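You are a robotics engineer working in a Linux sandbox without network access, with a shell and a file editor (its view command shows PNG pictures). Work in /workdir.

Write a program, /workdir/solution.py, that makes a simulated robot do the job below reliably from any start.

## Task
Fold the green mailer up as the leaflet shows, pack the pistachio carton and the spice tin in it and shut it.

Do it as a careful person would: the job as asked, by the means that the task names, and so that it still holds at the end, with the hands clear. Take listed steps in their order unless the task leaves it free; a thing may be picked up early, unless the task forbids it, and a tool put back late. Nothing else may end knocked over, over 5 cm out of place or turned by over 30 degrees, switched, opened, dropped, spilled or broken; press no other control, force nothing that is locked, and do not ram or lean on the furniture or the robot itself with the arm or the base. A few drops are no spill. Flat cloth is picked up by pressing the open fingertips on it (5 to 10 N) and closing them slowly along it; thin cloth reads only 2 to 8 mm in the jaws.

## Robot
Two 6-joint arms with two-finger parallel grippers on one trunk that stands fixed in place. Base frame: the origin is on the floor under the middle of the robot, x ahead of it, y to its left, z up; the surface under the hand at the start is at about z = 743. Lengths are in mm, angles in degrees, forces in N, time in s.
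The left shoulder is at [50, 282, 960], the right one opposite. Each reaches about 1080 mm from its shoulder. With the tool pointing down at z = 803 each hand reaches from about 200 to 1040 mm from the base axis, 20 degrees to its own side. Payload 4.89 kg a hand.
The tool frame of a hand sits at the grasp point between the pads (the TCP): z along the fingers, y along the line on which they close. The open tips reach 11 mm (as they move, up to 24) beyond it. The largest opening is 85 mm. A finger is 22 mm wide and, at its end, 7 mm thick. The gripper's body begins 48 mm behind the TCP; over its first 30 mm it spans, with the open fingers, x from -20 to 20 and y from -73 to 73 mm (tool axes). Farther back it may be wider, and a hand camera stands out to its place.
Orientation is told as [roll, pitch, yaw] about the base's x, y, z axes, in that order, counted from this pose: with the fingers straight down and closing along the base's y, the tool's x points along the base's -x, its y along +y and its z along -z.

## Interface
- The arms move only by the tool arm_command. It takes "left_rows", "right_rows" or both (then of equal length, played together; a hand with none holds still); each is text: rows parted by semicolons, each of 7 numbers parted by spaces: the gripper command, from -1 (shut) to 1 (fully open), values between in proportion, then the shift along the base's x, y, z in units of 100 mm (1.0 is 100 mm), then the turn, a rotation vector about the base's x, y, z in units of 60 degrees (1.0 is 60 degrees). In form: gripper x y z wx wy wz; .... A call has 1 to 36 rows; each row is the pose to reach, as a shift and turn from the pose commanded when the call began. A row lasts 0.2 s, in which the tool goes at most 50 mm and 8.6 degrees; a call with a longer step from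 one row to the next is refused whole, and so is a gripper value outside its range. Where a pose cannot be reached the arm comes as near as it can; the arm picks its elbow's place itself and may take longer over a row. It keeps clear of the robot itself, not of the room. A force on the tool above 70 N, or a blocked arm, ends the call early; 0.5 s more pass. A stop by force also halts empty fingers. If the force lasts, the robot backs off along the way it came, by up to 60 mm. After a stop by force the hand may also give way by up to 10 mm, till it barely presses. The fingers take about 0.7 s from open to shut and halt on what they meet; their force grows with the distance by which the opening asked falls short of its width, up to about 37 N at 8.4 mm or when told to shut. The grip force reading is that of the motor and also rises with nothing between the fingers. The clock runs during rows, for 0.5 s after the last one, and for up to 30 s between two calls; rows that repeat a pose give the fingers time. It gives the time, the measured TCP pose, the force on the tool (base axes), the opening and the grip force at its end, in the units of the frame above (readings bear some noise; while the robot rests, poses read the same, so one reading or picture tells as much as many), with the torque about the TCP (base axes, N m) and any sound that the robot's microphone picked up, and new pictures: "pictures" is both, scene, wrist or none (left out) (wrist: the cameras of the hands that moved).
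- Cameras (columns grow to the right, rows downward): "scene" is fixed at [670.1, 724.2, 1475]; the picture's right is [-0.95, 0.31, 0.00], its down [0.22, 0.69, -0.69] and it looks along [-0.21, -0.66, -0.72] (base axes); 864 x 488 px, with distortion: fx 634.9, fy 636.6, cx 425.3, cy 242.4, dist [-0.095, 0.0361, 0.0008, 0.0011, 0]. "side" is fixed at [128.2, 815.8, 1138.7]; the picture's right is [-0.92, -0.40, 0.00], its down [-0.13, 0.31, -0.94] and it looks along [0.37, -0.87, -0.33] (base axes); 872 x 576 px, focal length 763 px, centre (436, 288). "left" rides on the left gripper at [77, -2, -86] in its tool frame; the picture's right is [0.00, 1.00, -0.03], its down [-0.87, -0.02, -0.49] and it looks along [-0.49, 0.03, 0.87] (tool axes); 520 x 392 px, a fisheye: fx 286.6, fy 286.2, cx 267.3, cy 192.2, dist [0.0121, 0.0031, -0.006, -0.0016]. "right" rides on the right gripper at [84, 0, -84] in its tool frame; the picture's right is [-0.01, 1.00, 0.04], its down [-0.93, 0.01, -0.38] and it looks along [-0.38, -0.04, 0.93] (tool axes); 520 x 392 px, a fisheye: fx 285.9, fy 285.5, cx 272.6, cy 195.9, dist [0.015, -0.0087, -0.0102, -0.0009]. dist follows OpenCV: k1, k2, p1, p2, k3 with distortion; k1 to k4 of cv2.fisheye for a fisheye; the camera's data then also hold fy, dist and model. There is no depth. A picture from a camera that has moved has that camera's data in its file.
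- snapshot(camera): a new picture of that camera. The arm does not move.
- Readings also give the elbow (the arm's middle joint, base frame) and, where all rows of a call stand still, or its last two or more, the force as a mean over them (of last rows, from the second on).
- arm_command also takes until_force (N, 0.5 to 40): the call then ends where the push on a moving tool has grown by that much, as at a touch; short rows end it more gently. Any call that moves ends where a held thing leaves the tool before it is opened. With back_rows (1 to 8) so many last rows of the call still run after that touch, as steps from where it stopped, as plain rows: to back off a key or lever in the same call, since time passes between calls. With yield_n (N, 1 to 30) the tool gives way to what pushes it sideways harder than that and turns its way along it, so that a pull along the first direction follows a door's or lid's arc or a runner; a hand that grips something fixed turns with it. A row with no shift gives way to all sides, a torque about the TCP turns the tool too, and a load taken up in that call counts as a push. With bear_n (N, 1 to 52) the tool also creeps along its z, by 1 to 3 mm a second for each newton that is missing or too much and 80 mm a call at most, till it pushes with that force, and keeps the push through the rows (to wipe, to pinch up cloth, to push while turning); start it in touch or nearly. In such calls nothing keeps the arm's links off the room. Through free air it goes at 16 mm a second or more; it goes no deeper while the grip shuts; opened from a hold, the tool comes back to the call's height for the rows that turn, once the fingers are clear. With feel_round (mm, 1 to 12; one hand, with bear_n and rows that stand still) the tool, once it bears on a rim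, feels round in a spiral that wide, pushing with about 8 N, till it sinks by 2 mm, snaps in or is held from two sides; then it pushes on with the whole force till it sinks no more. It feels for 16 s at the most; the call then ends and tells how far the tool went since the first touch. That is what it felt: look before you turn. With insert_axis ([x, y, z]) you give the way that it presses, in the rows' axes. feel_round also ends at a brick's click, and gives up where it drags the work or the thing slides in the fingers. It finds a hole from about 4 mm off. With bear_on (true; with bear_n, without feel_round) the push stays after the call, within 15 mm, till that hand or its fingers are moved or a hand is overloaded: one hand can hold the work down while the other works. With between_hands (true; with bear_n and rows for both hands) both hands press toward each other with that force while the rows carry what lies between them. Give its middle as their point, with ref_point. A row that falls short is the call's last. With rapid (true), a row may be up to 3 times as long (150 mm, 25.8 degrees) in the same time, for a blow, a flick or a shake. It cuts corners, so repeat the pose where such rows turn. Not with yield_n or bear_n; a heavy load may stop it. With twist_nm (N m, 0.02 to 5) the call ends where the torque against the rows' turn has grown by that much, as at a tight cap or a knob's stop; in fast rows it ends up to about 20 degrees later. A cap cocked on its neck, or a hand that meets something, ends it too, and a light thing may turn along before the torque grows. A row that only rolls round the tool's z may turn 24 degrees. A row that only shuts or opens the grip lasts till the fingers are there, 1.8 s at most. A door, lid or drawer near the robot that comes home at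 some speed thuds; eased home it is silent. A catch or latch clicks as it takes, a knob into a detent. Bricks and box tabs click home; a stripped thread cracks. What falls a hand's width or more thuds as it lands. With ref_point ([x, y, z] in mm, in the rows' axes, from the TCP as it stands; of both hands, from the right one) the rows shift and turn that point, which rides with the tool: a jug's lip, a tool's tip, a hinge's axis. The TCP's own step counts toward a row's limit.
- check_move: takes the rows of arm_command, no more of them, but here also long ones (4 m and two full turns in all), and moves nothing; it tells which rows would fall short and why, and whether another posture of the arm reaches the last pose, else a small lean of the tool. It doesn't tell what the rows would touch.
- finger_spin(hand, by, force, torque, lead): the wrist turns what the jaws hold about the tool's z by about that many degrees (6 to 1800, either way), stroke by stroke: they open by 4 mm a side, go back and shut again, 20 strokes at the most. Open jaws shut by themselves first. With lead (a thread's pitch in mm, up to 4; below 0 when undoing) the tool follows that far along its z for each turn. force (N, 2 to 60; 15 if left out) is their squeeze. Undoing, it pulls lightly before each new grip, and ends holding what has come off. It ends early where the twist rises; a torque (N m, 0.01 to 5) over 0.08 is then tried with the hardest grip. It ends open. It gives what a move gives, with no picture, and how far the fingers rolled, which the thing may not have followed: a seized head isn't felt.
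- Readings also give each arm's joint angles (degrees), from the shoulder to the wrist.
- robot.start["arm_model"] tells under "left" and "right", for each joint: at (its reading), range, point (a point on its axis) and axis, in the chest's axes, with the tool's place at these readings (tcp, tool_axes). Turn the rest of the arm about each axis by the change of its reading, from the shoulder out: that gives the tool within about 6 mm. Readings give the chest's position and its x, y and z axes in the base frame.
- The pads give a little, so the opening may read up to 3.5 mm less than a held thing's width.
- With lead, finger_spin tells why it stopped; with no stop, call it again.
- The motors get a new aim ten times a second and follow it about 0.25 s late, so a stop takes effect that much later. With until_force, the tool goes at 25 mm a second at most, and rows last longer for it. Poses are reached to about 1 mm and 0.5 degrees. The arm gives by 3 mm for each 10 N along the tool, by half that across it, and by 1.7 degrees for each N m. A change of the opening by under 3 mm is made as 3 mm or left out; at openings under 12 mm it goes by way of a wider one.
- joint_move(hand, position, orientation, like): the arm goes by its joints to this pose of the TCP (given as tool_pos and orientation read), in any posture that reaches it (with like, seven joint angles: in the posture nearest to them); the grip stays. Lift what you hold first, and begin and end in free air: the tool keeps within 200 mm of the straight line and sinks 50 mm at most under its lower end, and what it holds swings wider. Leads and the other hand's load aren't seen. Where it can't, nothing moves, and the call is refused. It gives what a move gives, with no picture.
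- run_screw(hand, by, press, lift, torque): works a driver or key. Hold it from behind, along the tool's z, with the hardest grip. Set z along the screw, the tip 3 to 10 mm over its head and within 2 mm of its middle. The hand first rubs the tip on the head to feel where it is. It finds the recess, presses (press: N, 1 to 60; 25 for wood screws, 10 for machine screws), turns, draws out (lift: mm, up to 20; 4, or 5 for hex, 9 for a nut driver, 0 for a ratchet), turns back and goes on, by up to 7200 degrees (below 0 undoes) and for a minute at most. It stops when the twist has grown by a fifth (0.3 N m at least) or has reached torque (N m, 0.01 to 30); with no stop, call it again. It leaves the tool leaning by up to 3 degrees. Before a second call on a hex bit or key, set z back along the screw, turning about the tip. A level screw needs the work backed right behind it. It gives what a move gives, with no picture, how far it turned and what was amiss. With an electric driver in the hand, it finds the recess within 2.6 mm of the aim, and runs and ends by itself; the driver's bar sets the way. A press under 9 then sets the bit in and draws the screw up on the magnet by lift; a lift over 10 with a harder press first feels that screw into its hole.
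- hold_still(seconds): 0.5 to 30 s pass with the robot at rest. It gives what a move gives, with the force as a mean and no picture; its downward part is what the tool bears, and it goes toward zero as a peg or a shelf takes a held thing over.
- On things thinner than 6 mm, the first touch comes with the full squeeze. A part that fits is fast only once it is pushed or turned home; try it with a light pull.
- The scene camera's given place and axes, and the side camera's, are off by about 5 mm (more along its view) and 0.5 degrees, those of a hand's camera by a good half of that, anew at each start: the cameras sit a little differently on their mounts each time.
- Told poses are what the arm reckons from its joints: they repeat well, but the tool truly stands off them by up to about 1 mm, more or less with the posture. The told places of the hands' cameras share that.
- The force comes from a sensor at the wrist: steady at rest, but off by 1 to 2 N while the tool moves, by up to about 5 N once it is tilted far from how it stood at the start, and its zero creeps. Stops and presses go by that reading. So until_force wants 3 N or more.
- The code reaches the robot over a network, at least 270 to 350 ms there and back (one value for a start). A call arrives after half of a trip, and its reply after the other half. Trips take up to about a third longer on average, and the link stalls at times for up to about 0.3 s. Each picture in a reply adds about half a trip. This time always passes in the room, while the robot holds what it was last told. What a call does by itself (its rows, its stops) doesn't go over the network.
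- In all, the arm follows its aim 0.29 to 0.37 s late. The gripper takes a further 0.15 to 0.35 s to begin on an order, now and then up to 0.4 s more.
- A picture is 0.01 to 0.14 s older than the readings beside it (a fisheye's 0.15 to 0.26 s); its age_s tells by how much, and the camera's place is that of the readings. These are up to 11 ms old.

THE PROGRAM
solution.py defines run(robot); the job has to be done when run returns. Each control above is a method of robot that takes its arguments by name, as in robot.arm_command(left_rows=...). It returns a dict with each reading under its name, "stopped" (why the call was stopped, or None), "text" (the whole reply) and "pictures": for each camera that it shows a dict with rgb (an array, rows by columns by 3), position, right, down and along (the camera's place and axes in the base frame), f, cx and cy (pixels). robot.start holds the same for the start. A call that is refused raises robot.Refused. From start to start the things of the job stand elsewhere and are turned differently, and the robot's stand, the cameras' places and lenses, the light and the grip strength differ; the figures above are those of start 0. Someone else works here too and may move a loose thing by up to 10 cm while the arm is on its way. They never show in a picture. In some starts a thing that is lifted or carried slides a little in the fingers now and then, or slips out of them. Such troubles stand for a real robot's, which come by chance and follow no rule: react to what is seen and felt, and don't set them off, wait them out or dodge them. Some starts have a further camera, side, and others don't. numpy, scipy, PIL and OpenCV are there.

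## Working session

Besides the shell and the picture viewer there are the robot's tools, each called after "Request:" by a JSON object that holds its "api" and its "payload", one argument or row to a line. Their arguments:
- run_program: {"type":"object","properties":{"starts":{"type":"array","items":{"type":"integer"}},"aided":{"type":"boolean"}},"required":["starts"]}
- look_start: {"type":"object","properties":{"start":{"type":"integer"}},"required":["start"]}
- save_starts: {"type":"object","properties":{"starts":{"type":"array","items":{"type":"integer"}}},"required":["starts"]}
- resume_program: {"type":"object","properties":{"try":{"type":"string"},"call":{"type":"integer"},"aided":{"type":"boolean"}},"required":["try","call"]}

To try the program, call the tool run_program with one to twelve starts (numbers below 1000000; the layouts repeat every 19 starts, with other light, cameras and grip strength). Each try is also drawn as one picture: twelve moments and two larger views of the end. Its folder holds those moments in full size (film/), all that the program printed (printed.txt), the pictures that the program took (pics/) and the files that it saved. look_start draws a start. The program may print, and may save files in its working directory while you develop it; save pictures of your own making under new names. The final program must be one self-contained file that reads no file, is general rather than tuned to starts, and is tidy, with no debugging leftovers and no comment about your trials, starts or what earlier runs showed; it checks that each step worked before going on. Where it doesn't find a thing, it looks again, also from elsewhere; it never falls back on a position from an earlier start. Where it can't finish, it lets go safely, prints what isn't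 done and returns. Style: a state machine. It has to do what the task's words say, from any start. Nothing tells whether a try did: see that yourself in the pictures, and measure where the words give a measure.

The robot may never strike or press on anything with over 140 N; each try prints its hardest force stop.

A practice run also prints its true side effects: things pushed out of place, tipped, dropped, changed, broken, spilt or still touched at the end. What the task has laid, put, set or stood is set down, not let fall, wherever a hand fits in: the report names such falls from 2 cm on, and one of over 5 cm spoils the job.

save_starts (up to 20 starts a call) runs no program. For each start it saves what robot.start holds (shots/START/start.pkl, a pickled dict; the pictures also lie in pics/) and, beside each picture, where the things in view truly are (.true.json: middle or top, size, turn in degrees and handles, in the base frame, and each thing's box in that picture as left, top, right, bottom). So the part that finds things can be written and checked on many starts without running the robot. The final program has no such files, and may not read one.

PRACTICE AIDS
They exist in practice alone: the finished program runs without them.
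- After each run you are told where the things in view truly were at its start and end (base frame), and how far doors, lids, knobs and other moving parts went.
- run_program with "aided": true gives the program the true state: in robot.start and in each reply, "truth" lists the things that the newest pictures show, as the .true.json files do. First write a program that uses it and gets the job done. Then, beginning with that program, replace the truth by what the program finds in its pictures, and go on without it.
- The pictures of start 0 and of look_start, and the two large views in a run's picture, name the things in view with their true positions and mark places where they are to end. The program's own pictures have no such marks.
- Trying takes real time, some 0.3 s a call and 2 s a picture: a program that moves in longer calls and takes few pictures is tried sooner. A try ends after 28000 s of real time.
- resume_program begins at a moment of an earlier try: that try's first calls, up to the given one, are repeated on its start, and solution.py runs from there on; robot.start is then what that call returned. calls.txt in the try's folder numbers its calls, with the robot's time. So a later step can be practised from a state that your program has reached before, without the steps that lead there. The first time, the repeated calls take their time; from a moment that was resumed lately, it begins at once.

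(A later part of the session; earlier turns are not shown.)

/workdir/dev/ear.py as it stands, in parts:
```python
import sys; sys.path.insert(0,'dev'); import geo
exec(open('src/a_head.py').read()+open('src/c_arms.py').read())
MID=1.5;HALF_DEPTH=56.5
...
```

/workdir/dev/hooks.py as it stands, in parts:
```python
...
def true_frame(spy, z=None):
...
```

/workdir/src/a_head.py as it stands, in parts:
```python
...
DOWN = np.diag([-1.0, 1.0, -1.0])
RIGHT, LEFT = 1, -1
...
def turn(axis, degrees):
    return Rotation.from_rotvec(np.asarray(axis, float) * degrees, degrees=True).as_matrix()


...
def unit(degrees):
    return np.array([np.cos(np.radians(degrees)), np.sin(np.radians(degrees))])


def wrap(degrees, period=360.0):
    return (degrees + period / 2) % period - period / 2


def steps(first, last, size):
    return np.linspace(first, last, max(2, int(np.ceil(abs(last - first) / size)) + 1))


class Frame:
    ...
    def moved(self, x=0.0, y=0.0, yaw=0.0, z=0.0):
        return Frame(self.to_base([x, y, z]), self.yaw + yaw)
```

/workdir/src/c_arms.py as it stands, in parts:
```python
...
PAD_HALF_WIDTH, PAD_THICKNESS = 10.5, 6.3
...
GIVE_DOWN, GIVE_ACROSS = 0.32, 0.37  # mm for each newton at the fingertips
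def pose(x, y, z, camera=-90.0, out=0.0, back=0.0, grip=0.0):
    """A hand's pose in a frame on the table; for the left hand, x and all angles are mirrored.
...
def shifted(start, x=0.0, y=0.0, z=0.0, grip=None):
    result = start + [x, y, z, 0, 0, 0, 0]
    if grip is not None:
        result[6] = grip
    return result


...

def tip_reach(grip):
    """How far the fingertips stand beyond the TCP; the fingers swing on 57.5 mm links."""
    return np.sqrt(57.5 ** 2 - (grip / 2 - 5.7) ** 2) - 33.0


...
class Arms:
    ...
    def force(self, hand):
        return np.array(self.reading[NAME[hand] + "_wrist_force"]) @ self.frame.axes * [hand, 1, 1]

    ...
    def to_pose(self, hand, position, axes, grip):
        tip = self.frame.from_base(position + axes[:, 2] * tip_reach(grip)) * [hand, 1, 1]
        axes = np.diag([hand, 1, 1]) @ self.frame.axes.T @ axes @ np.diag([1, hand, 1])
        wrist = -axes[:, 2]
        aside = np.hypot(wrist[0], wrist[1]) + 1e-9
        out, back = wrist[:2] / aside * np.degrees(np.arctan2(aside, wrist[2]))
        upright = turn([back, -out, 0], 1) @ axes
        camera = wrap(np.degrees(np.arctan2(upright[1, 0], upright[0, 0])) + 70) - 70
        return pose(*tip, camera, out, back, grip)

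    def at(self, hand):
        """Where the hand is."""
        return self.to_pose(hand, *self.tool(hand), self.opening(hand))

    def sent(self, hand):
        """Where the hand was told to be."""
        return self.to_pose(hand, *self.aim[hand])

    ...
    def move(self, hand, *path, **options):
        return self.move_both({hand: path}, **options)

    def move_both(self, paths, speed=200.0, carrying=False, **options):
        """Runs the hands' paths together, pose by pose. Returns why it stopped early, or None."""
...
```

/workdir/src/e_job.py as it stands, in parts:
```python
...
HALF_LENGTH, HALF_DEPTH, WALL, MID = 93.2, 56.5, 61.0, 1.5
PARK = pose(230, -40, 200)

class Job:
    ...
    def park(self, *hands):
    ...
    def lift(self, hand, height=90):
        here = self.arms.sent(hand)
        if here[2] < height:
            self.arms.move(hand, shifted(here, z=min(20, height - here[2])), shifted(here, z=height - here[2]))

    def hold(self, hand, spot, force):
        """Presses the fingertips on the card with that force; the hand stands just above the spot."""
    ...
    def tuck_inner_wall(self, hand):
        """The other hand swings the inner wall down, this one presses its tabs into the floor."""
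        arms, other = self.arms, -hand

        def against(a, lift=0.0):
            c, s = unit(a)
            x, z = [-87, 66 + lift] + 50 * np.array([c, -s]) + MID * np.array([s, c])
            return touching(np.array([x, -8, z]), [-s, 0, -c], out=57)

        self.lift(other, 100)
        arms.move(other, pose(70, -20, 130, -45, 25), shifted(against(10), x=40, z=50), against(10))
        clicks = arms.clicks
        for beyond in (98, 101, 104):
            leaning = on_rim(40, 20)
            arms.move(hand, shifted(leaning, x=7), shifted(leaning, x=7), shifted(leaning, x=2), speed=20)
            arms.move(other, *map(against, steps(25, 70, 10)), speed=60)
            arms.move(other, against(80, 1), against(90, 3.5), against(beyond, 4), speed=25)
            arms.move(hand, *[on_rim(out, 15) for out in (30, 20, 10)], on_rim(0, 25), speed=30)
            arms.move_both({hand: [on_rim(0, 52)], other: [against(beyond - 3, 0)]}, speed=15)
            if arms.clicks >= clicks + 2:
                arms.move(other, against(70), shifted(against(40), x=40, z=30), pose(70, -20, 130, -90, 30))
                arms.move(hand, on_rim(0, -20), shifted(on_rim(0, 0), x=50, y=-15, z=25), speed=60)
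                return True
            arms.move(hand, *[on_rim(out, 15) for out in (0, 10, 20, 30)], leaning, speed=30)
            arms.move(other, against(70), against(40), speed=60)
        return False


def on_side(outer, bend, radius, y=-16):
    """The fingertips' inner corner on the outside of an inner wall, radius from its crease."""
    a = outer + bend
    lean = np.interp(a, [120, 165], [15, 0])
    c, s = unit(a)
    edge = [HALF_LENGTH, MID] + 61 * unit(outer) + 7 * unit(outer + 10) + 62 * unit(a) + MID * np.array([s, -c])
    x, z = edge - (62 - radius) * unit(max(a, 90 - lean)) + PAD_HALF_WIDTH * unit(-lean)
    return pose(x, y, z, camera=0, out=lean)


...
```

View /workdir/v/a.png

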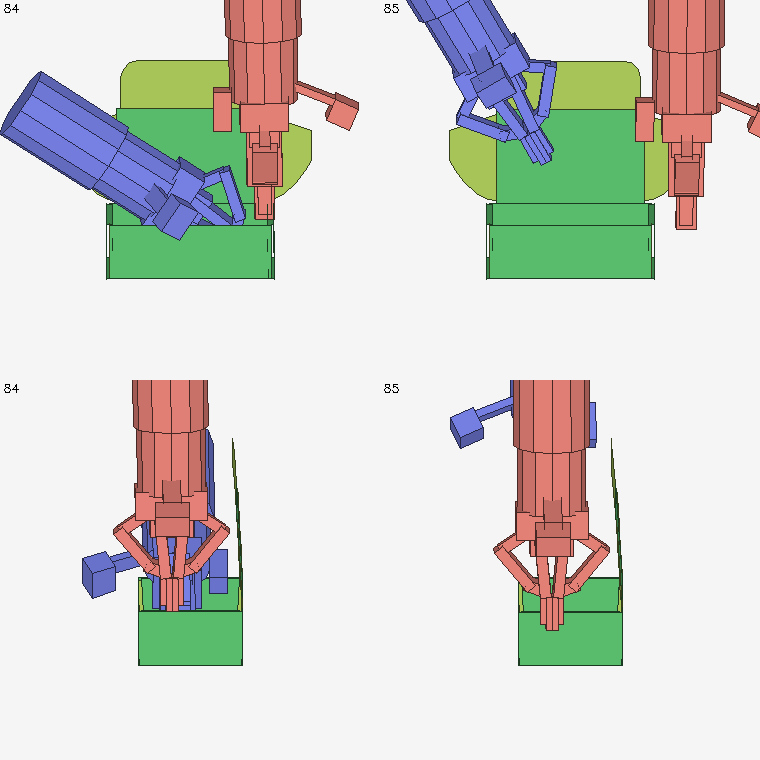

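```bash
cd /workdir
python3 - <<'E'
s=open('src/e_job.py').read()
s=s.replace("arms.move(other, against(70), shifted(against(40), x=40, z=30), pose(70, -20, 130, -90, 30))","arms.move(other, against(70), against(10), shifted(against(10), x=40, z=55), pose(70, -20, 140, -90, 30))")
a=s.index('def on_side')
s=s[:a].rstrip()+'''

    # The lid -----------------------------------------------------------------------------------

    def hold_rim(self, hand, force=22):
        spot = pose(97, -18, 63.5, camera=0, out=25)
        self.arms.move(hand, shifted(spot, x=45, y=-15, z=50), shifted(spot, z=8))
        self.hold(hand, spot, force)

    def tuck_wings(self):
        """Each hand takes a wing, turns it in and leads it inside the side wall."""
        arms = self.arms

        def both(path, **options):
            return arms.move_both({LEFT: path, RIGHT: path}, **options)

        def on_wing(angle, tilt, grip=0, along=72):
            c, s = unit(angle)
            return pose(82 + 36 * c, *on_lid(tilt, along, 36 * s), camera=-angle, back=-tilt, grip=grip)

        both([shifted(on_wing(0, 4, 50, 125), x=40), on_wing(0, 4, 50, 125)])
        both([on_wing(0, 4, 50)], speed=80)
        both([on_wing(0, 4)] * 3, speed=50)
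        for a0, a1 in ((0, 30), (35, 60), (65, 94)):
            both([on_wing(a, 4) for a in steps(a0, a1, 6)], speed=40)
        for a0, a1 in ((4, 20), (24, 36), (40, 52), (48, 38)):
            both([on_wing(94, a) for a in steps(a0, a1, 5)], speed=40)
        both([on_wing(91, 38, 16)] * 3, speed=40)
        clear = on_wing(91, 38, 16, 112)
        both([clear, shifted(clear, x=90)], speed=80)

    def fold_flap(self, hand):
        """Pushes on the flap's free edge till its crease gives, and folds it over."""
        arms = self.arms

        def on_edge(tilt, angle, depth=0.0):
            c, s = unit(angle)
            lean = np.interp(angle, [60, 115], [27, 15])
            edge = on_lid(tilt, LID + (FLAP - depth) * c + MID * s, (FLAP - depth) * s - MID * c)
            y, z = edge + PAD_HALF_WIDTH * (unit(max(lean, tilt + angle - 90)) - unit(lean))
            return pose(0, y, z, back=-lean)

        start = on_edge(38, 0, -12)
        arms.move(hand, shifted(start, x=100, y=-20, z=30), shifted(start, y=-15, z=20), start)
        free, depth = arms.force(hand), 1.0
        for _ in range(6):
            arms.move(hand, on_edge(38, 0, depth), speed=20)
            push = np.linalg.norm(arms.force(hand) - free)
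            if push > 6:
                break
            depth += 2
        depth += GIVE_DOWN * (17 - push)
        for a in (6, 12, 18, 24, 30, 40, 50):
            arms.move(hand, on_edge(38 + a / 10, a, depth * np.interp(a, [15, 50], [1, 0])), speed=30)
        for a0, a1 in ((58, 80), (88, 118)):
            arms.move(hand, *[on_edge(43, a) for a in steps(a0, a1, 8)], speed=50)
        arms.move(hand, *[on_edge(43, a) for a in steps(110, 55, 12)], speed=60)
        arms.move(hand, shifted(arms.sent(hand), y=-10, z=40))

    def shut_lid(self, hand):
        """Takes lid and flap between the fingertips, leads the flap in and presses the lid down."""
        arms = self.arms

        def astride(tilt, angle, wider=0.0):
            c, s = unit(angle)
            rear = on_lid(tilt, LID - 32, -MID)
            span = rear - on_lid(tilt, LID + 32 * c + MID * s, 32 * s - MID * c)
            grip, lean = np.linalg.norm(span) + wider, np.degrees(np.arctan2(span[1], span[0]))
            return pose(0, *(rear - grip / 2 * unit(lean)), camera=0, back=-lean, grip=grip)

        def on_top(tilt, lean, depth=0.0):
            y, z = on_lid(tilt, LID - 32, -MID) - 30 * unit(lean)
            return pose(0, y, z - depth, camera=0, back=-lean, grip=60)

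        start = astride(41, 55)
        arms.move(hand, shifted(start, z=50), shifted(start, z=10))
        for tilt, angle in ((43, 70), (46, 90), (50, 110), (56, 113), (62, 112), (68, 106)):
            arms.move(hand, astride(tilt, angle), speed=30)
        for tilt, lean, depth in ((70, 25, 0), (78, 12, 0), (84, 5, 0), (90, 0, 0), (90, -3, 4), (90, -3, 8)):
            arms.move(hand, on_top(tilt, lean, depth), speed=30)
        arms.move(hand, on_top(90, 0, -50), speed=50)


def on_lid(tilt, along, inward):
    """y and z of a point that lies so far along the lid and inside it; tilt counts from upright."""
    return np.array([HALF_DEPTH + 1, WALL + MID]) + along * unit(90 + tilt) + inward * unit(180 + tilt)


'''+s[a:]
s=s.replace("PARK = pose","LID, FLAP = 109.4, 56.0\nPARK = pose")
open('src/e_job.py','w').write(s)
E
cat > dev/main.py <<'E'
def main(job, spy):
    def see():
        spy.snapshot(camera='side'); job.arms.frame = true_frame(spy, 749.5)
    see(); job.park(); see()
    job.tuck_wings(); job.park(); see()
    job.hold_rim(RIGHT)
    job.fold_flap(LEFT)
    job.shut_lid(LEFT)
    job.park(); see(); spy.snapshot(camera='scene')
E
./mk; wc -l runs/030_start1/calls.txt
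```

```text
203 runs/030_start1/calls.txt
```

Request:
{"api": "resume_program", "payload": {
  "try": "030_start1",
  "call": 203,
  "aided": true
}}

```text
start 1: the program ran to its end; ended at 535 s after 59 calls; force stops 0; side effects: none; picture: runs/031_start1/film.png
truly, at the start (base frame, mm): green mailer middle [484.0, 28.0, 751.0], turned -85.0 degrees; pistachio carton middle [472.0, 373.0, 759.0], turned 35.0 degrees; green mailer inside top [488.0, 28.0, 753.0], turned -85.0 degrees; spice tin middle [543.0, -266.0, 758.0], turned -43.0 degrees; green mailer right inner wall middle [499.0, -163.0, 751.0], turned to 0.0 degrees (shut 90.0, open 0.0); green mailer right wall top middle [496.0, -130.0, 751.0], turned to 0.0 degrees (shut 90.0, open 0.0); green mailer right outer wall middle [494.0, -96.0, 751.0], turned to -0.0 degrees (shut 90.0, open 0.0); green mailer right back ear middle [578.0, -80.0, 751.0], turned to 0.0 degrees (shut 90.0, open 0.0); green mailer left lid wing middle [648.0, 145.0, 751.0], turned to 0.0 degrees (shut 90.0, open 0.0); mailer leaflet middle [883.0, 101.0, 882.0], turned -78.0 degrees; green mailer right front ear middle [408.0, -94.0, 751.0], turned to -0.0 degrees (shut 90.0, open 0.0); green mailer left back ear middle [560.0, 149.0, 751.0], turned to 0.0 degrees (shut 90.0, open 0.0); green mailer right lid wing middle [665.0, -63.0, 751.0], turned to 0.0 degrees (shut 90.0, open 0.0); green mailer left inner wall middle [469.0, 218.0, 751.0], turned to 0.0 degrees (shut 90.0, open 0.0); green mailer back wall middle [571.0, 35.0, 751.0], turned to -0.0 degrees (shut 90.0, open 0.0); green mailer left wall top middle [471.0, 185.0, 751.0], turned to 0.0 degrees (shut 90.0, open 0.0)
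truly, at the end (base frame, mm): green mailer middle [536.0, 58.0, 751.0], turned -109.0 degrees; pistachio carton middle [472.0, 373.0, 759.0], turned 35.0 degrees; green mailer inside top [540.0, 57.0, 753.0], turned -109.0 degrees; spice tin middle [543.0, -266.0, 758.0], turned -43.0 degrees; green mailer right lid wing middle [523.0, -38.0, 856.0], turned to 53.9 degrees (shut 90.0, open 0.0); green mailer right wall top middle [507.0, -27.0, 812.0], turned to 94.5 degrees (shut 90.0, open 0.0); green mailer right outer wall middle [506.0, -30.0, 782.0], turned to 89.6 degrees (shut 90.0, open 0.0); green mailer right back ear middle [537.0, -37.0, 781.0], turned to 89.5 degrees (shut 90.0, open 0.0); green mailer right inner wall middle [508.0, -23.0, 782.0], turned to 84.8 degrees (shut 90.0, open 0.0); green mailer right front ear middle [477.0, -17.0, 781.0], turned to 89.5 degrees (shut 90.0, open 0.0); green mailer tuck flap middle [528.0, 61.0, 928.0], turned to 34.2 degrees (shut 90.0, open 0.0); green mailer lid middle [570.0, 47.0, 863.0], turned to 23.6 degrees (shut 90.0, open 0.0); green mailer left lid wing middle [588.0, 145.0, 857.0], turned to 43.1 degrees (shut 90.0, open 0.0); green mailer left front ear middle [535.0, 154.0, 781.0], turned to 89.5 degrees (shut 90.0, open 0.0); green mailer left wall top middle [565.0, 144.0, 812.0], turned to 92.3 degrees (shut 90.0, open 0.0); green mailer front wall middle [482.0, 77.0, 781.0], turned to 89.5 degrees (shut 90.0, open 0.0)
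truly, parts that move: green mailer right inner wall turns from 90 (shut) to 0 (open) degrees: 0 at the start, 0 to 110.4 on the way, 84.8 at the end; green mailer right wall top turns from 90 (shut) to 0 (open) degrees: 0 at the start, -0.2 to 95.1 on the way, 94.5 at the end; green mailer right outer wall turns from 90 (shut) to 0 (open) degrees: -0 at the start, -0 to 90.4 on the way, 89.6 at the end; green mailer right back ear turns from 90 (shut) to 0 (open) degrees: 0 at the start, 0 to 90.2 on the way, 89.5 at the end; green mailer left lid wing turns from 90 (shut) to 0 (open) degrees: 0 at the start, 0 to 94.4 on the way, 43.1 at the end; green mailer right front ear turns from 90 (shut) to 0 (open) degrees: -0 at the start, -0 to 90.5 on the way, 89.5 at the end; green mailer left back ear turns from 90 (shut) to 0 (open) degrees: 0 at the start, 0 to 97.1 on the way, 89.5 at the end; green mailer right lid wing turns from 90 (shut) to 0 (open) degrees: 0 at the start, -0.4 to 93.7 on the way, 53.9 at the end
```

```bash
cd /workdir; ALL=1 python3 dev/show.py -1 5:200 | sed -E 's/ (pad)[-+]\/W[LR]:-?[0-9]//g' | cut -c1-200
```

```text
5 both<tuck_wings L(-118,49,187 g50 F0,0,1 ) R(118,49,188 g50 F0,0,0 ) Lid=5 eFL=90 eFR=90 eBL=90 oL=90 tL=88 iL=92 oR=90 tR=95 F=89 B=89 eBR=90 iR=84 M(0,0,0,0)
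6  L(-118,53,135 g50 F0,1,1 ) R(118,53,134 g50 F0,0,1 ) 
7  L(-118,53,134 g3 F-1,0,0) R(118,53,135 g3 F0,0,0) 
8  L(-113,36,133 g3 F0,1,0) R(113,35,134 g3 F0,0,2) WL=30 WR=29 M(-1,1,0,0)
9  L(-100,22,132 g3 F-1,0,0) R(100,22,133 g3 F1,0,3) WL=61 WR=59
10  L(-80,18,132 g3 F1,1,0) R(79,17,132 g3 F0,0,1) WL=94 WR=93 M(-2,1,0,0)
11  L(-79,0,118 g3 F0,2,0) R(80,-1,118 g3 F1,1,2) Lid=19 M(-1,3,0,0)
12  L(-79,-13,99 g3 F-1,3,0) R(79,-13,100 g3 F1,1,2) Lid=35 M(0,4,0,0)
13  L(-80,-21,78 g3 F1,2,0) R(79,-21,79 g3 F1,-1,2) Lid=51 M(0,3,0,0)
14  L(-80,-15,96 g3 F1,2,-1) R(79,-15,97 g3 F0,1,0) Lid=37 M(-1,4,0,0)
15  L(-81,-14,96 g16 F0,3,-1) R(82,-15,98 g16 F1,0,-1) Lid=28 WL=83 WR=83 M(0,3,0,0)
16  L(-172,-39,128 g16 F1,2,0 ) R(171,-39,129 g16 F1,0,-1 ) Lid=19 WL=42 WR=43 B=91 M(19,-43,7,0)
17 park L(-230,-39,200 g0 F1,1,-1 ) R(229,-40,200 g0 F0,0,0 ) 
18 settle<park 
20 hold_rim R(98,-18,72 g0 F0,0,1 foll-/WR:-5 knuck-/WR:-3) WR=54 M(-6,4,2,0)
21 hold<hold_rim R(96,-18,59 g0 F2,1,7 foll-/WR:-3 knuck-/WR:-3 pad+/oR:-1 pad-/oR:-1 pad+/tR:-1 pad-/tR:-1) WR=56 M(-7,3,2,0)
22  R(96,-18,58 g0 F3,-3,18 foll-/WR:-4 knuck-/WR:-3 pad+/oR:-2 pad-/oR:-2 pad+/tR:-2 pad-/tR:-2) 
23  R(96,-18,58 g0 F4,-3,20 foll-/WR:-3 knuck-/WR:-2 pad+/oR:-2 pad-/oR:-2 pad+/tR:-2 pad-/tR:-2) 
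24 fold_flap L(0,-51,204 g0 F1,2,0 ) 
25  L(0,-42,193 g0 F0,2,0 ) 
26  L(0,-42,191 g0 F0,1,-1 ) 
27  L(0,-41,190 g0 F0,2,-1 ) 
28  L(0,-39,188 g0 F0,1,0 ) 
29  L(0,-38,187 g0 F0,1,0 ) 
30  L(0,-37,185 g0 F0,2,0 ) 
31  L(0,-37,176 g0 F0,2,0 ) 
32  L(0,-40,172 g0 F0,2,0 ) 
33  L(0,-46,169 g0 F0,2,0 ) 
34  L(0,-51,166 g0 F0,2,0 ) 
35  L(0,-57,161 g0 F0,2,0 ) 
36  L(0,-66,152 g0 F0,2,0 ) 
37  L(0,-73,141 g0 F0,2,-1 ) 
38  L(0,-65,115 g0 F0,1,0 ) 
39  L(0,-44,97 g0 F0,0,0 ) 
40  L(0,-73,136 g0 F0,2,-1 ) 
41  L(0,-83,176 g0 F0,2,-1 ) 
42 shut_lid L(0,-18,144 g58 F-1,-2,4 coupl+/T:1 foll+/T:1) Lid=28 T=64 WR=70 tL=93 B=87 M(30,80,-37,0)
43  L(0,-20,127 g55 F-1,0,3 foll+/T:0 coupl+/T:0) T=68 M(30,80,-36,0)
44  L(0,-21,118 g48 F0,2,2 foll+/T:-0 coupl+/T:1) T=64 M(23,72,-31,0)
45  L(1,-20,108 g39 F0,1,0 ) Lid=24 T=34 WR=61 B=89 M(16,73,-30,0)
46  L(1,-23,99 g39 F0,2,0 )  M(15,74,-30,0)
47  L(0,-27,91 g39 F0,2,0 ) WR=60 M(15,75,-30,0)
48  L(0,-31,82 g42 F0,2,0 )  M(14,75,-30,0)
49  L(0,-42,77 g60 F0,2,0 ) 
50  L(0,-47,73 g60 F0,1,1 ) WR=58 M(13,75,-30,0)
51  L(1,-49,69 g60 F0,0,0 ) 
52  L(0,-50,64 g60 F0,0,0 ) 
53  L(0,-50,62 g60 F0,0,1 ) WR=57 M(12,76,-30,0)
54  L(0,-50,57 g60 F0,-1,0 ) 
55  L(0,-49,114 g60 F-1,0,0 ) 
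56 park L(-230,-40,199 g0 F0,0,0 ) R(231,-41,200 g0 F0,0,0 ) WR=54
57 settle<park 
```

```bash
cd /workdir; cat > dev/main.py <<'E'
def main(job, spy):
    a=job.arms
    def see():
        spy.snapshot(camera='side'); job.arms.frame = true_frame(spy, 749.5)
    def both(path, **options): return a.move_both({LEFT: path, RIGHT: path}, **options)
    def on_wing(angle, tilt, grip=0, along=72):
        c, s = unit(angle)
        return pose(82 + 36 * c, *on_lid(tilt, along, 36 * s), camera=-angle, back=-tilt, grip=grip)
    see(); a.frame=a.frame.moved(0,-3)
    a.aim[LEFT]=(*a.aim[LEFT][:2],0); a.aim[RIGHT]=(*a.aim[RIGHT][:2],0)
    both([on_wing(90,54)],speed=30); both([on_wing(87,54)],speed=30)
    both([on_wing(87,54,8)]*3,speed=30); both([on_wing(87,54,20)]*3,speed=30); both([on_wing(87,54,20)]*10,speed=30)
    clear = on_wing(87, 54, 20, 112)
    both([clear, shifted(clear, x=90)], speed=80); job.park(); see()
    job.hold_rim(RIGHT)
    top=lambda t,h=0: pose(0,*on_lid(t,70,-MID-h),camera=0,back=90-t if t>60 else 30)
    a.move(LEFT, shifted(top(40,30),x=140,z=80),shifted(top(40,30),z=50),top(40,10))
    for t in (62,70,80,88):
        a.move(LEFT,*[top(k) for k in steps(45,t,6)],speed=50); a.move(LEFT,*[top(k) for k in steps(t,40,6)],speed=50)
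    job.lift(LEFT,220); job.park(); see()
E
./mk
```

```text
(no output)
```

Request:
{"api": "resume_program", "payload": {
  "try": "031_start1",
  "call": 216,
  "aided": true
}}

```text
start 1: the program ran to its end; ended at 487 s after 15 calls; force stops 0; side effects: none; picture: runs/032_start1/film.png
truly, at the start (base frame, mm): green mailer middle [484.0, 28.0, 751.0], turned -85.0 degrees; pistachio carton middle [472.0, 373.0, 759.0], turned 35.0 degrees; green mailer inside top [488.0, 28.0, 753.0], turned -85.0 degrees; spice tin middle [543.0, -266.0, 758.0], turned -43.0 degrees; green mailer right inner wall middle [499.0, -163.0, 751.0], turned to 0.0 degrees (shut 90.0, open 0.0); green mailer right wall top middle [496.0, -130.0, 751.0], turned to 0.0 degrees (shut 90.0, open 0.0); green mailer right outer wall middle [494.0, -96.0, 751.0], turned to -0.0 degrees (shut 90.0, open 0.0); green mailer right back ear middle [578.0, -80.0, 751.0], turned to 0.0 degrees (shut 90.0, open 0.0); green mailer left lid wing middle [648.0, 145.0, 751.0], turned to 0.0 degrees (shut 90.0, open 0.0); mailer leaflet middle [883.0, 101.0, 882.0], turned -78.0 degrees; green mailer right front ear middle [408.0, -94.0, 751.0], turned to -0.0 degrees (shut 90.0, open 0.0); green mailer left back ear middle [560.0, 149.0, 751.0], turned to 0.0 degrees (shut 90.0, open 0.0); green mailer right lid wing middle [665.0, -63.0, 751.0], turned to 0.0 degrees (shut 90.0, open 0.0); green mailer left inner wall middle [469.0, 218.0, 751.0], turned to 0.0 degrees (shut 90.0, open 0.0); green mailer back wall middle [571.0, 35.0, 751.0], turned to -0.0 degrees (shut 90.0, open 0.0); green mailer left wall top middle [471.0, 185.0, 751.0], turned to 0.0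 degrees (shut 90.0, open 0.0)
truly, at the end (base frame, mm): green mailer middle [506.0, 88.0, 751.0], turned -85.0 degrees; pistachio carton middle [472.0, 373.0, 759.0], turned 35.0 degrees; green mailer inside top [510.0, 89.0, 753.0], turned -85.0 degrees; spice tin middle [543.0, -266.0, 758.0], turned -43.0 degrees; green mailer right wall top middle [515.0, -1.0, 812.0], turned to 94.8 degrees (shut 90.0, open 0.0); green mailer right outer wall middle [515.0, -5.0, 782.0], turned to 89.6 degrees (shut 90.0, open 0.0); green mailer right inner wall middle [514.0, 2.0, 782.0], turned to 84.5 degrees (shut 90.0, open 0.0); green mailer right lid wing middle [531.0, -5.0, 856.0], turned to 53.6 degrees (shut 90.0, open 0.0); green mailer left lid wing middle [510.0, 176.0, 854.0], turned to 76.9 degrees (shut 90.0, open 0.0); green mailer left wall top middle [497.0, 178.0, 812.0], turned to 86.6 degrees (shut 90.0, open 0.0); green mailer front wall middle [449.0, 83.0, 781.0], turned to 89.4 degrees (shut 90.0, open 0.0); green mailer left outer wall middle [497.0, 182.0, 782.0], turned to 89.5 degrees (shut 90.0, open 0.0); green mailer lid middle [539.0, 92.0, 862.0], turned to 23.0 degrees (shut 90.0, open 0.0); green mailer left inner wall middle [498.0, 174.0, 783.0], turned to 92.7 degrees (shut 90.0, open 0.0); green mailer back wall middle [562.0, 94.0, 782.0], turned to 91.1 degrees (shut 90.0, open 0.0); green mailer tuck flap middle [505.0, 88.0, 937.0], turned to 1.3 degrees (shut 90.0, open 0.0)
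truly, parts that move: green mailer right inner wall turns from 90 (shut) to 0 (open) degrees: 0 at the start, 0 to 84.5 on the way, 84.5 at the end; green mailer right wall top turns from 90 (shut) to 0 (open) degrees: 0 at the start, 0 to 95 on the way, 94.8 at the end; green mailer right outer wall turns from 90 (shut) to 0 (open) degrees: -0 at the start, -0 to 89.6 on the way, 89.6 at the end; green mailer right back ear turns from 90 (shut) to 0 (open) degrees: 0 at the start, 0 to 0 on the way, 0 at the end; green mailer left lid wing turns from 90 (shut) to 0 (open) degrees: 0 at the start, 0 to 94.4 on the way, 76.9 at the end; green mailer right front ear turns from 90 (shut) to 0 (open) degrees: -0 at the start, -0 to -0 on the way, -0 at the end; green mailer left back ear turns from 90 (shut) to 0 (open) degrees: 0 at the start, 0 to 89.5 on the way, 89.5 at the end; green mailer right lid wing turns from 90 (shut) to 0 (open) degrees: 0 at the start, -0.4 to 93.7 on the way, 53.6 at the end
```

```bash
cd /workdir; ALL=1 python3 dev/show.py -1 | sed -E 's/ (pad)[-+]\/W[LR]:-?[0-9]//g' | cut -c1-200
```

```text
2 both L(-82,-22,76 g3 F-1,3,0) R(82,-22,76 g3 F0,1,3) F=89 Lid=53 WL=90 WR=90 eBL=90 oL=90 tL=88 iL=92 oR=90 tR=95 iR=84 B=91 M(-1,3,0,0)
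3  L(-83,-22,76 g3 F2,3,0) R(84,-22,76 g3 F-1,-1,2) WL=88 WR=88
4  L(-83,-22,76 g8 F-1,2,-1 ) R(84,-21,75 g8 F1,0,-1 ) Lid=23 WL=78 WR=54
5  L(-83,-22,76 g20 F-1,2,-1 ) R(84,-21,75 g20 F1,0,-1 ) 
6  L(-83,-22,76 g20 F0,3,-1 ) R(84,-21,75 g20 F1,0,-1 ) 
7  L(-174,-55,99 g20 F1,3,-1 ) R(174,-54,99 g20 F0,0,-1 ) 
8 park L(-174,-59,102 g20 F1,2,-2 ) R(174,-71,111 g20 F1,0,-1 )  left hand out of reach, approached as far as the arm can: row 1 (row 1: the
9 settle<park 
11 hold_rim R(97,-18,72 g0 F1,1,0 knuck-/WR:-4 foll-/WR:-2) WR=57 M(-10,4,1,0)
12 hold<hold_rim R(96,-17,57 g0 F0,1,1 knuck-/WR:-5 foll-/WR:-4 pad+/oR:-0 pad-/oR:-0 pad+/tR:-0 pad-/tR:0) WR=54 M(-10,4,2,0)
13  R(96,-17,52 g0 F0,1,1 knuck-/WR:-5 foll-/WR:-4 pad+/oR:0 pad-/oR:0)  M(-10,4,1,0)
14  R(96,-17,47 g0 F0,1,1 knuck-/WR:-4 foll-/WR:-3 pad+/oR:0 pad-/oR:1) 
15  R(96,-17,42 g0 F0,1,0 knuck-/WR:-3 foll-/WR:-2 pad+/oR:-0 pad-/oR:-0) 
Traceback (most recent call last):
  File "solution.py", line 583, in run
    try: main(job, spy)
         ~~~~^^^^^^^^^^
  File "solution.py", line 600, in main
    job.hold_rim(RIGHT)
    ~~~~~~~~~~~~^^^^^^^
  File "solution.py", line 450, in hold_rim
    self.hold(hand, spot, force)
    ~~~~~~~~~^^^^^^^^^^^^^^^^^^^
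  File "solution.py", line 252, in hold
    raise Failed("the hand does not bear on the card")
<run_path>.Failed: the hand does not bear on the card
```

```bash
cd /workdir
python3 - <<'E'
s=open('src/e_job.py').read()
a=s.index('    def tuck_wings'); b=s.index('def on_lid')
s=s[:a]+'''    def crease_flap(self, hand):
        """Takes the flap by its faces and bends it forward."""
        arms = self.arms

        def on_flap(angle, grip=0, radius=24):
            tilt = np.interp(angle, [0, 60], [4, -4])
            c, s = unit(angle)
            return pose(15, *on_lid(tilt, LID + radius * c, radius * s), camera=0, back=-tilt - angle, grip=grip)

        arms.move(hand, shifted(on_flap(0, 60, 75), x=190, y=-20), on_flap(0, 60, 75))
        arms.move(hand, on_flap(0, 60), speed=80)
        arms.move(hand, *[on_flap(0)] * 3, speed=50)
        for a0, a1 in ((0, 30), (36, 68)):
            arms.move(hand, *map(on_flap, steps(a0, a1, 6)), speed=40)
        arms.move(hand, *map(on_flap, steps(62, 36, 8)), *[on_flap(36, 50)] * 3, speed=60)
        clear = on_flap(36, 50, 80)
        arms.move(hand, clear, shifted(clear, x=190))

    def tuck_wings(self):
        """Each hand takes a wing, turns it in and leads it inside the side wall."""
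        arms = self.arms

        def both(path, **options):
            return arms.move_both({LEFT: path, RIGHT: path}, **options)

        both([shifted(on_wing(0, 4, 50, 50), x=40), on_wing(0, 4, 50, 50)])
        both([on_wing(0, 4, 50)], speed=80)
        both([on_wing(0, 4)] * 3, speed=50)
        for a0, a1 in ((0, 60), (65, 94)):
            both([on_wing(a, 4) for a in steps(a0, a1, 6)], speed=40)
        both([on_wing(94, a) for a in steps(4, AJAR, 5)] + [on_wing(89, AJAR)], speed=40)

    def leave_wing(self, hand):
        self.arms.move(hand, *[on_wing(89, AJAR, 16)] * 3, speed=40)
        clear = on_wing(89, AJAR, 16, 38)
        self.arms.move(hand, clear, shifted(clear, x=90), speed=80)

    def shut_lid(self, hand):
        """Takes lid and flap between the fingertips, leads the flap in and presses the lid down."""
        arms = self.arms

        def astride(tilt, angle):
            c, s = unit(angle)
            rear = on_lid(tilt, LID - 32, -MID)
            span = rear - on_lid(tilt, LID + 34 * c + MID * s, 34 * s - MID * c)
            grip, lean = np.linalg.norm(span), np.degrees(np.arctan2(span[1], span[0]))
            return pose(20, *(rear - grip / 2 * unit(lean)), camera=0, back=-lean, grip=grip)

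        def on_top(tilt, lean, depth=0.0):
            y, z = on_lid(tilt, LID - 32, -MID) - 30 * unit(lean)
            return pose(20, y, z - depth, camera=0, back=-lean, grip=60)

        self.leave_wing(hand)
        start = astride(AJAR, 38)
        arms.move(hand, shifted(start, x=150, z=70), shifted(start, z=45))
        arms.move(hand, start, speed=50)
        self.leave_wing(-hand)
        arms.move(-hand, pose(170, -30, 120, camera=0, out=25))
        self.hold_rim(-hand)
        for tilt, angle in ((45, 55), (46, 70), (48, 90), (50, 110), (56, 113), (62, 112), (68, 106)):
            arms.move(hand, astride(tilt, angle), speed=30)
        for tilt, lean, depth in ((70, 25, 0), (78, 12, 0), (84, 5, 0), (90, 0, 0), (90, -3, 4), (90, -3, 8)):
            arms.move(hand, on_top(tilt, lean, depth), speed=30)
        arms.move(hand, on_top(90, 0, -50), speed=50)


def on_wing(angle, tilt, grip=0.0, above=0.0):
    """The jaws on a wing that is turned in by angle."""
    axes = turn(X, tilt) @ turn(Z, -angle) @ turn(Y, 12) @ turn(Z, 180) @ DOWN
    c, s = unit(angle)
    tip = np.array([82 + 38 * c, *on_lid(tilt, 71, 38 * s)]) - above * axes[:, 2]
    return pose(*tip, *tool_angles(axes), grip)


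'''+s[b:]
s=s.replace("LID, FLAP = 109.4, 56.0","LID, FLAP, AJAR = 109.4, 56.0, 44.0")
open('src/e_job.py','w').write(s)
s=open('src/c_arms.py').read()
old=s[s.index("        wrist = -axes[:, 2]\n"):s.index("    def at(self")]
s=s.replace(old,"        return pose(*tip, *tool_angles(axes), grip)\n\n")
s=s.replace('def tip_reach','''def tool_angles(axes):
    wrist = -axes[:, 2]
    aside = np.hypot(wrist[0], wrist[1]) + 1e-9
    out, back = wrist[:2] / aside * np.degrees(np.arctan2(aside, wrist[2]))
    upright = turn([back, -out, 0], 1) @ axes
    return wrap(np.degrees(np.arctan2(upright[1, 0], upright[0, 0])) + 70) - 70, out, back


def tip_reach''')
open('src/c_arms.py','w').write(s)
E
cat > dev/main.py <<'E'
def main(job, spy):
    def see():
        spy.snapshot(camera='side'); job.arms.frame = true_frame(spy, 749.5)
    see(); job.park(); see()
    job.hold_rim(RIGHT); job.crease_flap(LEFT); job.park(); see()
    job.tuck_wings()
    job.shut_lid(LEFT)
    job.park(); see(); spy.snapshot(camera='scene')
E
./mk
```

```text
(no output)
```

Request:
{"api": "resume_program", "payload": {
  "try": "030_start1",
  "call": 203,
  "aided": true
}}

```text
start 1: the program ran to its end; ended at 550 s after 53 calls; force stops 0; side effects: none; picture: runs/033_start1/film.png
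truly, at the start (base frame, mm): green mailer middle [484.0, 28.0, 751.0], turned -85.0 degrees; pistachio carton middle [472.0, 373.0, 759.0], turned 35.0 degrees; green mailer inside top [488.0, 28.0, 753.0], turned -85.0 degrees; spice tin middle [543.0, -266.0, 758.0], turned -43.0 degrees; green mailer right inner wall middle [499.0, -163.0, 751.0], turned to 0.0 degrees (shut 90.0, open 0.0); green mailer right wall top middle [496.0, -130.0, 751.0], turned to 0.0 degrees (shut 90.0, open 0.0); green mailer right outer wall middle [494.0, -96.0, 751.0], turned to -0.0 degrees (shut 90.0, open 0.0); green mailer right back ear middle [578.0, -80.0, 751.0], turned to 0.0 degrees (shut 90.0, open 0.0); green mailer left lid wing middle [648.0, 145.0, 751.0], turned to 0.0 degrees (shut 90.0, open 0.0); mailer leaflet middle [883.0, 101.0, 882.0], turned -78.0 degrees; green mailer right front ear middle [408.0, -94.0, 751.0], turned to -0.0 degrees (shut 90.0, open 0.0); green mailer left back ear middle [560.0, 149.0, 751.0], turned to 0.0 degrees (shut 90.0, open 0.0); green mailer right lid wing middle [665.0, -63.0, 751.0], turned to 0.0 degrees (shut 90.0, open 0.0); green mailer left inner wall middle [469.0, 218.0, 751.0], turned to 0.0 degrees (shut 90.0, open 0.0); green mailer back wall middle [571.0, 35.0, 751.0], turned to -0.0 degrees (shut 90.0, open 0.0); green mailer left wall top middle [471.0, 185.0, 751.0], turned to 0.0 degrees (shut 90.0, open 0.0)
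truly, at the end (base frame, mm): green mailer middle [506.0, 78.0, 751.0], turned -87.0 degrees; pistachio carton middle [472.0, 373.0, 759.0], turned 35.0 degrees; green mailer inside top [510.0, 79.0, 753.0], turned -87.0 degrees; spice tin middle [543.0, -266.0, 758.0], turned -43.0 degrees; green mailer right wall top middle [511.0, -12.0, 812.0], turned to 93.9 degrees (shut 90.0, open 0.0); green mailer left wall top middle [502.0, 168.0, 812.0], turned to 87.7 degrees (shut 90.0, open 0.0); green mailer right outer wall middle [511.0, -15.0, 782.0], turned to 89.6 degrees (shut 90.0, open 0.0); green mailer left outer wall middle [502.0, 172.0, 782.0], turned to 89.5 degrees (shut 90.0, open 0.0); green mailer right lid wing middle [511.0, -4.0, 787.0], turned to 89.0 degrees (shut 90.0, open 0.0); green mailer left lid wing middle [503.0, 161.0, 787.0], turned to 89.0 degrees (shut 90.0, open 0.0); green mailer left inner wall middle [502.0, 165.0, 782.0], turned to 91.7 degrees (shut 90.0, open 0.0); green mailer right inner wall middle [511.0, -8.0, 782.0], turned to 85.4 degrees (shut 90.0, open 0.0); green mailer lid middle [507.0, 78.0, 810.0], turned to 91.2 degrees (shut 90.0, open 0.0); green mailer front wall middle [449.0, 75.0, 781.0], turned to 89.1 degrees (shut 90.0, open 0.0); green mailer tuck flap middle [452.0, 76.0, 781.0], turned to 88.4 degrees (shut 90.0, open 0.0); green mailer back wall middle [562.0, 81.0, 782.0], turned to 91.2 degrees (shut 90.0, open 0.0)
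truly, parts that move: green mailer right inner wall turns from 90 (shut) to 0 (open) degrees: 0 at the start, 0 to 85.4 on the way, 85.4 at the end; green mailer right wall top turns from 90 (shut) to 0 (open) degrees: 0 at the start, 0 to 95 on the way, 93.9 at the end; green mailer right outer wall turns from 90 (shut) to 0 (open) degrees: -0 at the start, -0 to 90.4 on the way, 89.6 at the end; green mailer right back ear turns from 90 (shut) to 0 (open) degrees: 0 at the start, 0 to 0 on the way, 0 at the end; green mailer left lid wing turns from 90 (shut) to 0 (open) degrees: 0 at the start, -0.2 to 94.1 on the way, 89 at the end; green mailer right front ear turns from 90 (shut) to 0 (open) degrees: -0 at the start, -0 to -0 on the way, -0 at the end; green mailer left back ear turns from 90 (shut) to 0 (open) degrees: 0 at the start, 0 to 89.5 on the way, 89.5 at the end; green mailer right lid wing turns from 90 (shut) to 0 (open) degrees: 0 at the start, 0 to 93.4 on the way, 89 at the end
```

```bash
cd /workdir; ALL=1 python3 dev/show.py -1 5:200 | sed -E 's/ (pad)[-+]\/[Wot][LR]:-?[0-9]//g' | cut -c1-200
```

```text
5 hold_rim R(98,-18,72 g0 F0,0,1 ) F=89 Lid=5 eBL=90 oL=90 tL=88 iL=92 oR=90 tR=95 iR=84 B=89 M(0,0,0,0)
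6 hold<hold_rim R(96,-17,61 g0 F3,-1,13) 
7  R(96,-17,61 g0 F3,-2,18) 
8  R(96,-17,61 g0 F2,-4,24) 
9 crease_flap L(-15,44,247 g60 F-1,0,0 ) 
10  L(-15,48,196 g60 F0,1,1 ) 
11  L(-15,47,195 g3 F2,1,0 pad+/T:-0 pad-/T:0) 
12  L(-15,44,193 g3 F-1,0,0 pad-/T:-1 pad+/T:1) Lid=3 T=27 M(0,1,0,0)
13  L(-16,42,183 g3 F-2,1,2 pad-/T:-0 pad+/T:0) Lid=0 T=65 M(-1,2,0,0)
14  L(-15,45,191 g50 F0,1,0 ) Lid=4 T=30
15  L(-205,12,237 g50 F1,2,-1 ) 
16 park L(-230,-40,200 g0 F0,0,0 ) R(230,-40,201 g0 F0,0,0 ) 
17 settle<park 
19 both<tuck_wings L(-130,48,182 g50 F0,1,0 ) R(130,49,182 g50 F1,0,0 )  M(0,0,0,0)
20  L(-120,52,133 g50 F0,0,0 ) R(120,52,133 g50 F1,0,1 ) 
21  L(-120,51,133 g3 F2,1,0) R(120,52,133 g3 F-2,0,1)  M(1,0,0,0)
22  L(-101,19,131 g3 F0,1,0) R(101,19,131 g3 F0,0,2) WL=60 WR=59 M(0,0,-1,0)
23  L(-79,15,131 g3 F0,1,0) R(79,15,131 g3 F1,0,0) WL=94 WR=93
24  L(-83,-20,87 g3 F0,2,1) R(83,-19,88 g3 F1,0,2) Lid=43 WL=89 WR=89 B=91 M(0,2,0,0)
25 leave_wing<shut_lid L(-83,-20,87 g16 F-1,3,0 )  M(0,3,0,0)
26  L(-173,-51,108 g16 F1,2,-1 )  M(0,2,0,0)
27 shut_lid L(-170,-25,199 g62 F0,-1,0 ) 
28  L(-19,-25,178 g62 F1,-2,0 ) 
29  L(-20,-24,133 g62 F0,-3,3 pad+/Lid:-0 pad-/T:-0) T=37
30 leave_wing<shut_lid R(83,-19,88 g16 F1,0,-1 knuck+/T:1) 
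31  R(172,-51,108 g16 F1,0,-1 ) 
32 shut_lid R(170,-30,120 g0 F0,0,1 ) 
33 hold_rim<shut_lid R(97,-19,71 g0 F1,1,0 ) 
34 hold<hold_rim R(96,-18,61 g0 F3,-3,13) 
35  R(96,-18,61 g0 F4,-3,21) 
36 shut_lid L(-20,-26,128 g60 F0,-1,3 pad+/Lid:1 pad-/T:-0) Lid=45 T=49
37  L(-20,-26,123 g56 F0,-3,4 pad-/T:-1) Lid=47 T=60
38  L(-20,-24,114 g49 F-2,-3,3 pad-/T:-0) Lid=50 T=79 M(0,4,-1,0)
39  L(-20,-22,109 g40 F-2,-2,4 pad-/T:-1) Lid=53 T=98
40  L(-20,-25,101 g40 F1,-1,3 pad-/T:-1) Lid=58 T=101
41  L(-20,-28,91 g40 F0,2,3 pad+/Lid:-1 pad-/T:-0) Lid=61 T=104
42  L(-20,-32,83 g44 F0,3,4 pad+/Lid:-1) Lid=66
43  L(-20,-42,80 g61 F-1,6,3 pad+/Lid:-0) 
44  L(-20,-47,75 g61 F-1,2,3 pad+/Lid:-0) Lid=75 T=101
45  L(-20,-50,71 g61 F0,0,3 pad+/Lid:-0) Lid=82 T=97
46  L(-20,-51,66 g61 F2,-1,3 pad+/Lid:-0) Lid=87 T=92
47  L(-20,-51,63 g60 F-1,-1,3 pad+/Lid:-0) Lid=91 T=89
48  L(-20,-50,61 g61 F-1,2,9 pad+/Lid:-1) 
49  L(-20,-50,114 g60 F0,-1,0 ) 
50 park L(-230,-41,200 g0 F0,0,0 ) R(230,-40,200 g0 F0,0,0 ) 
51 settle<park 
```

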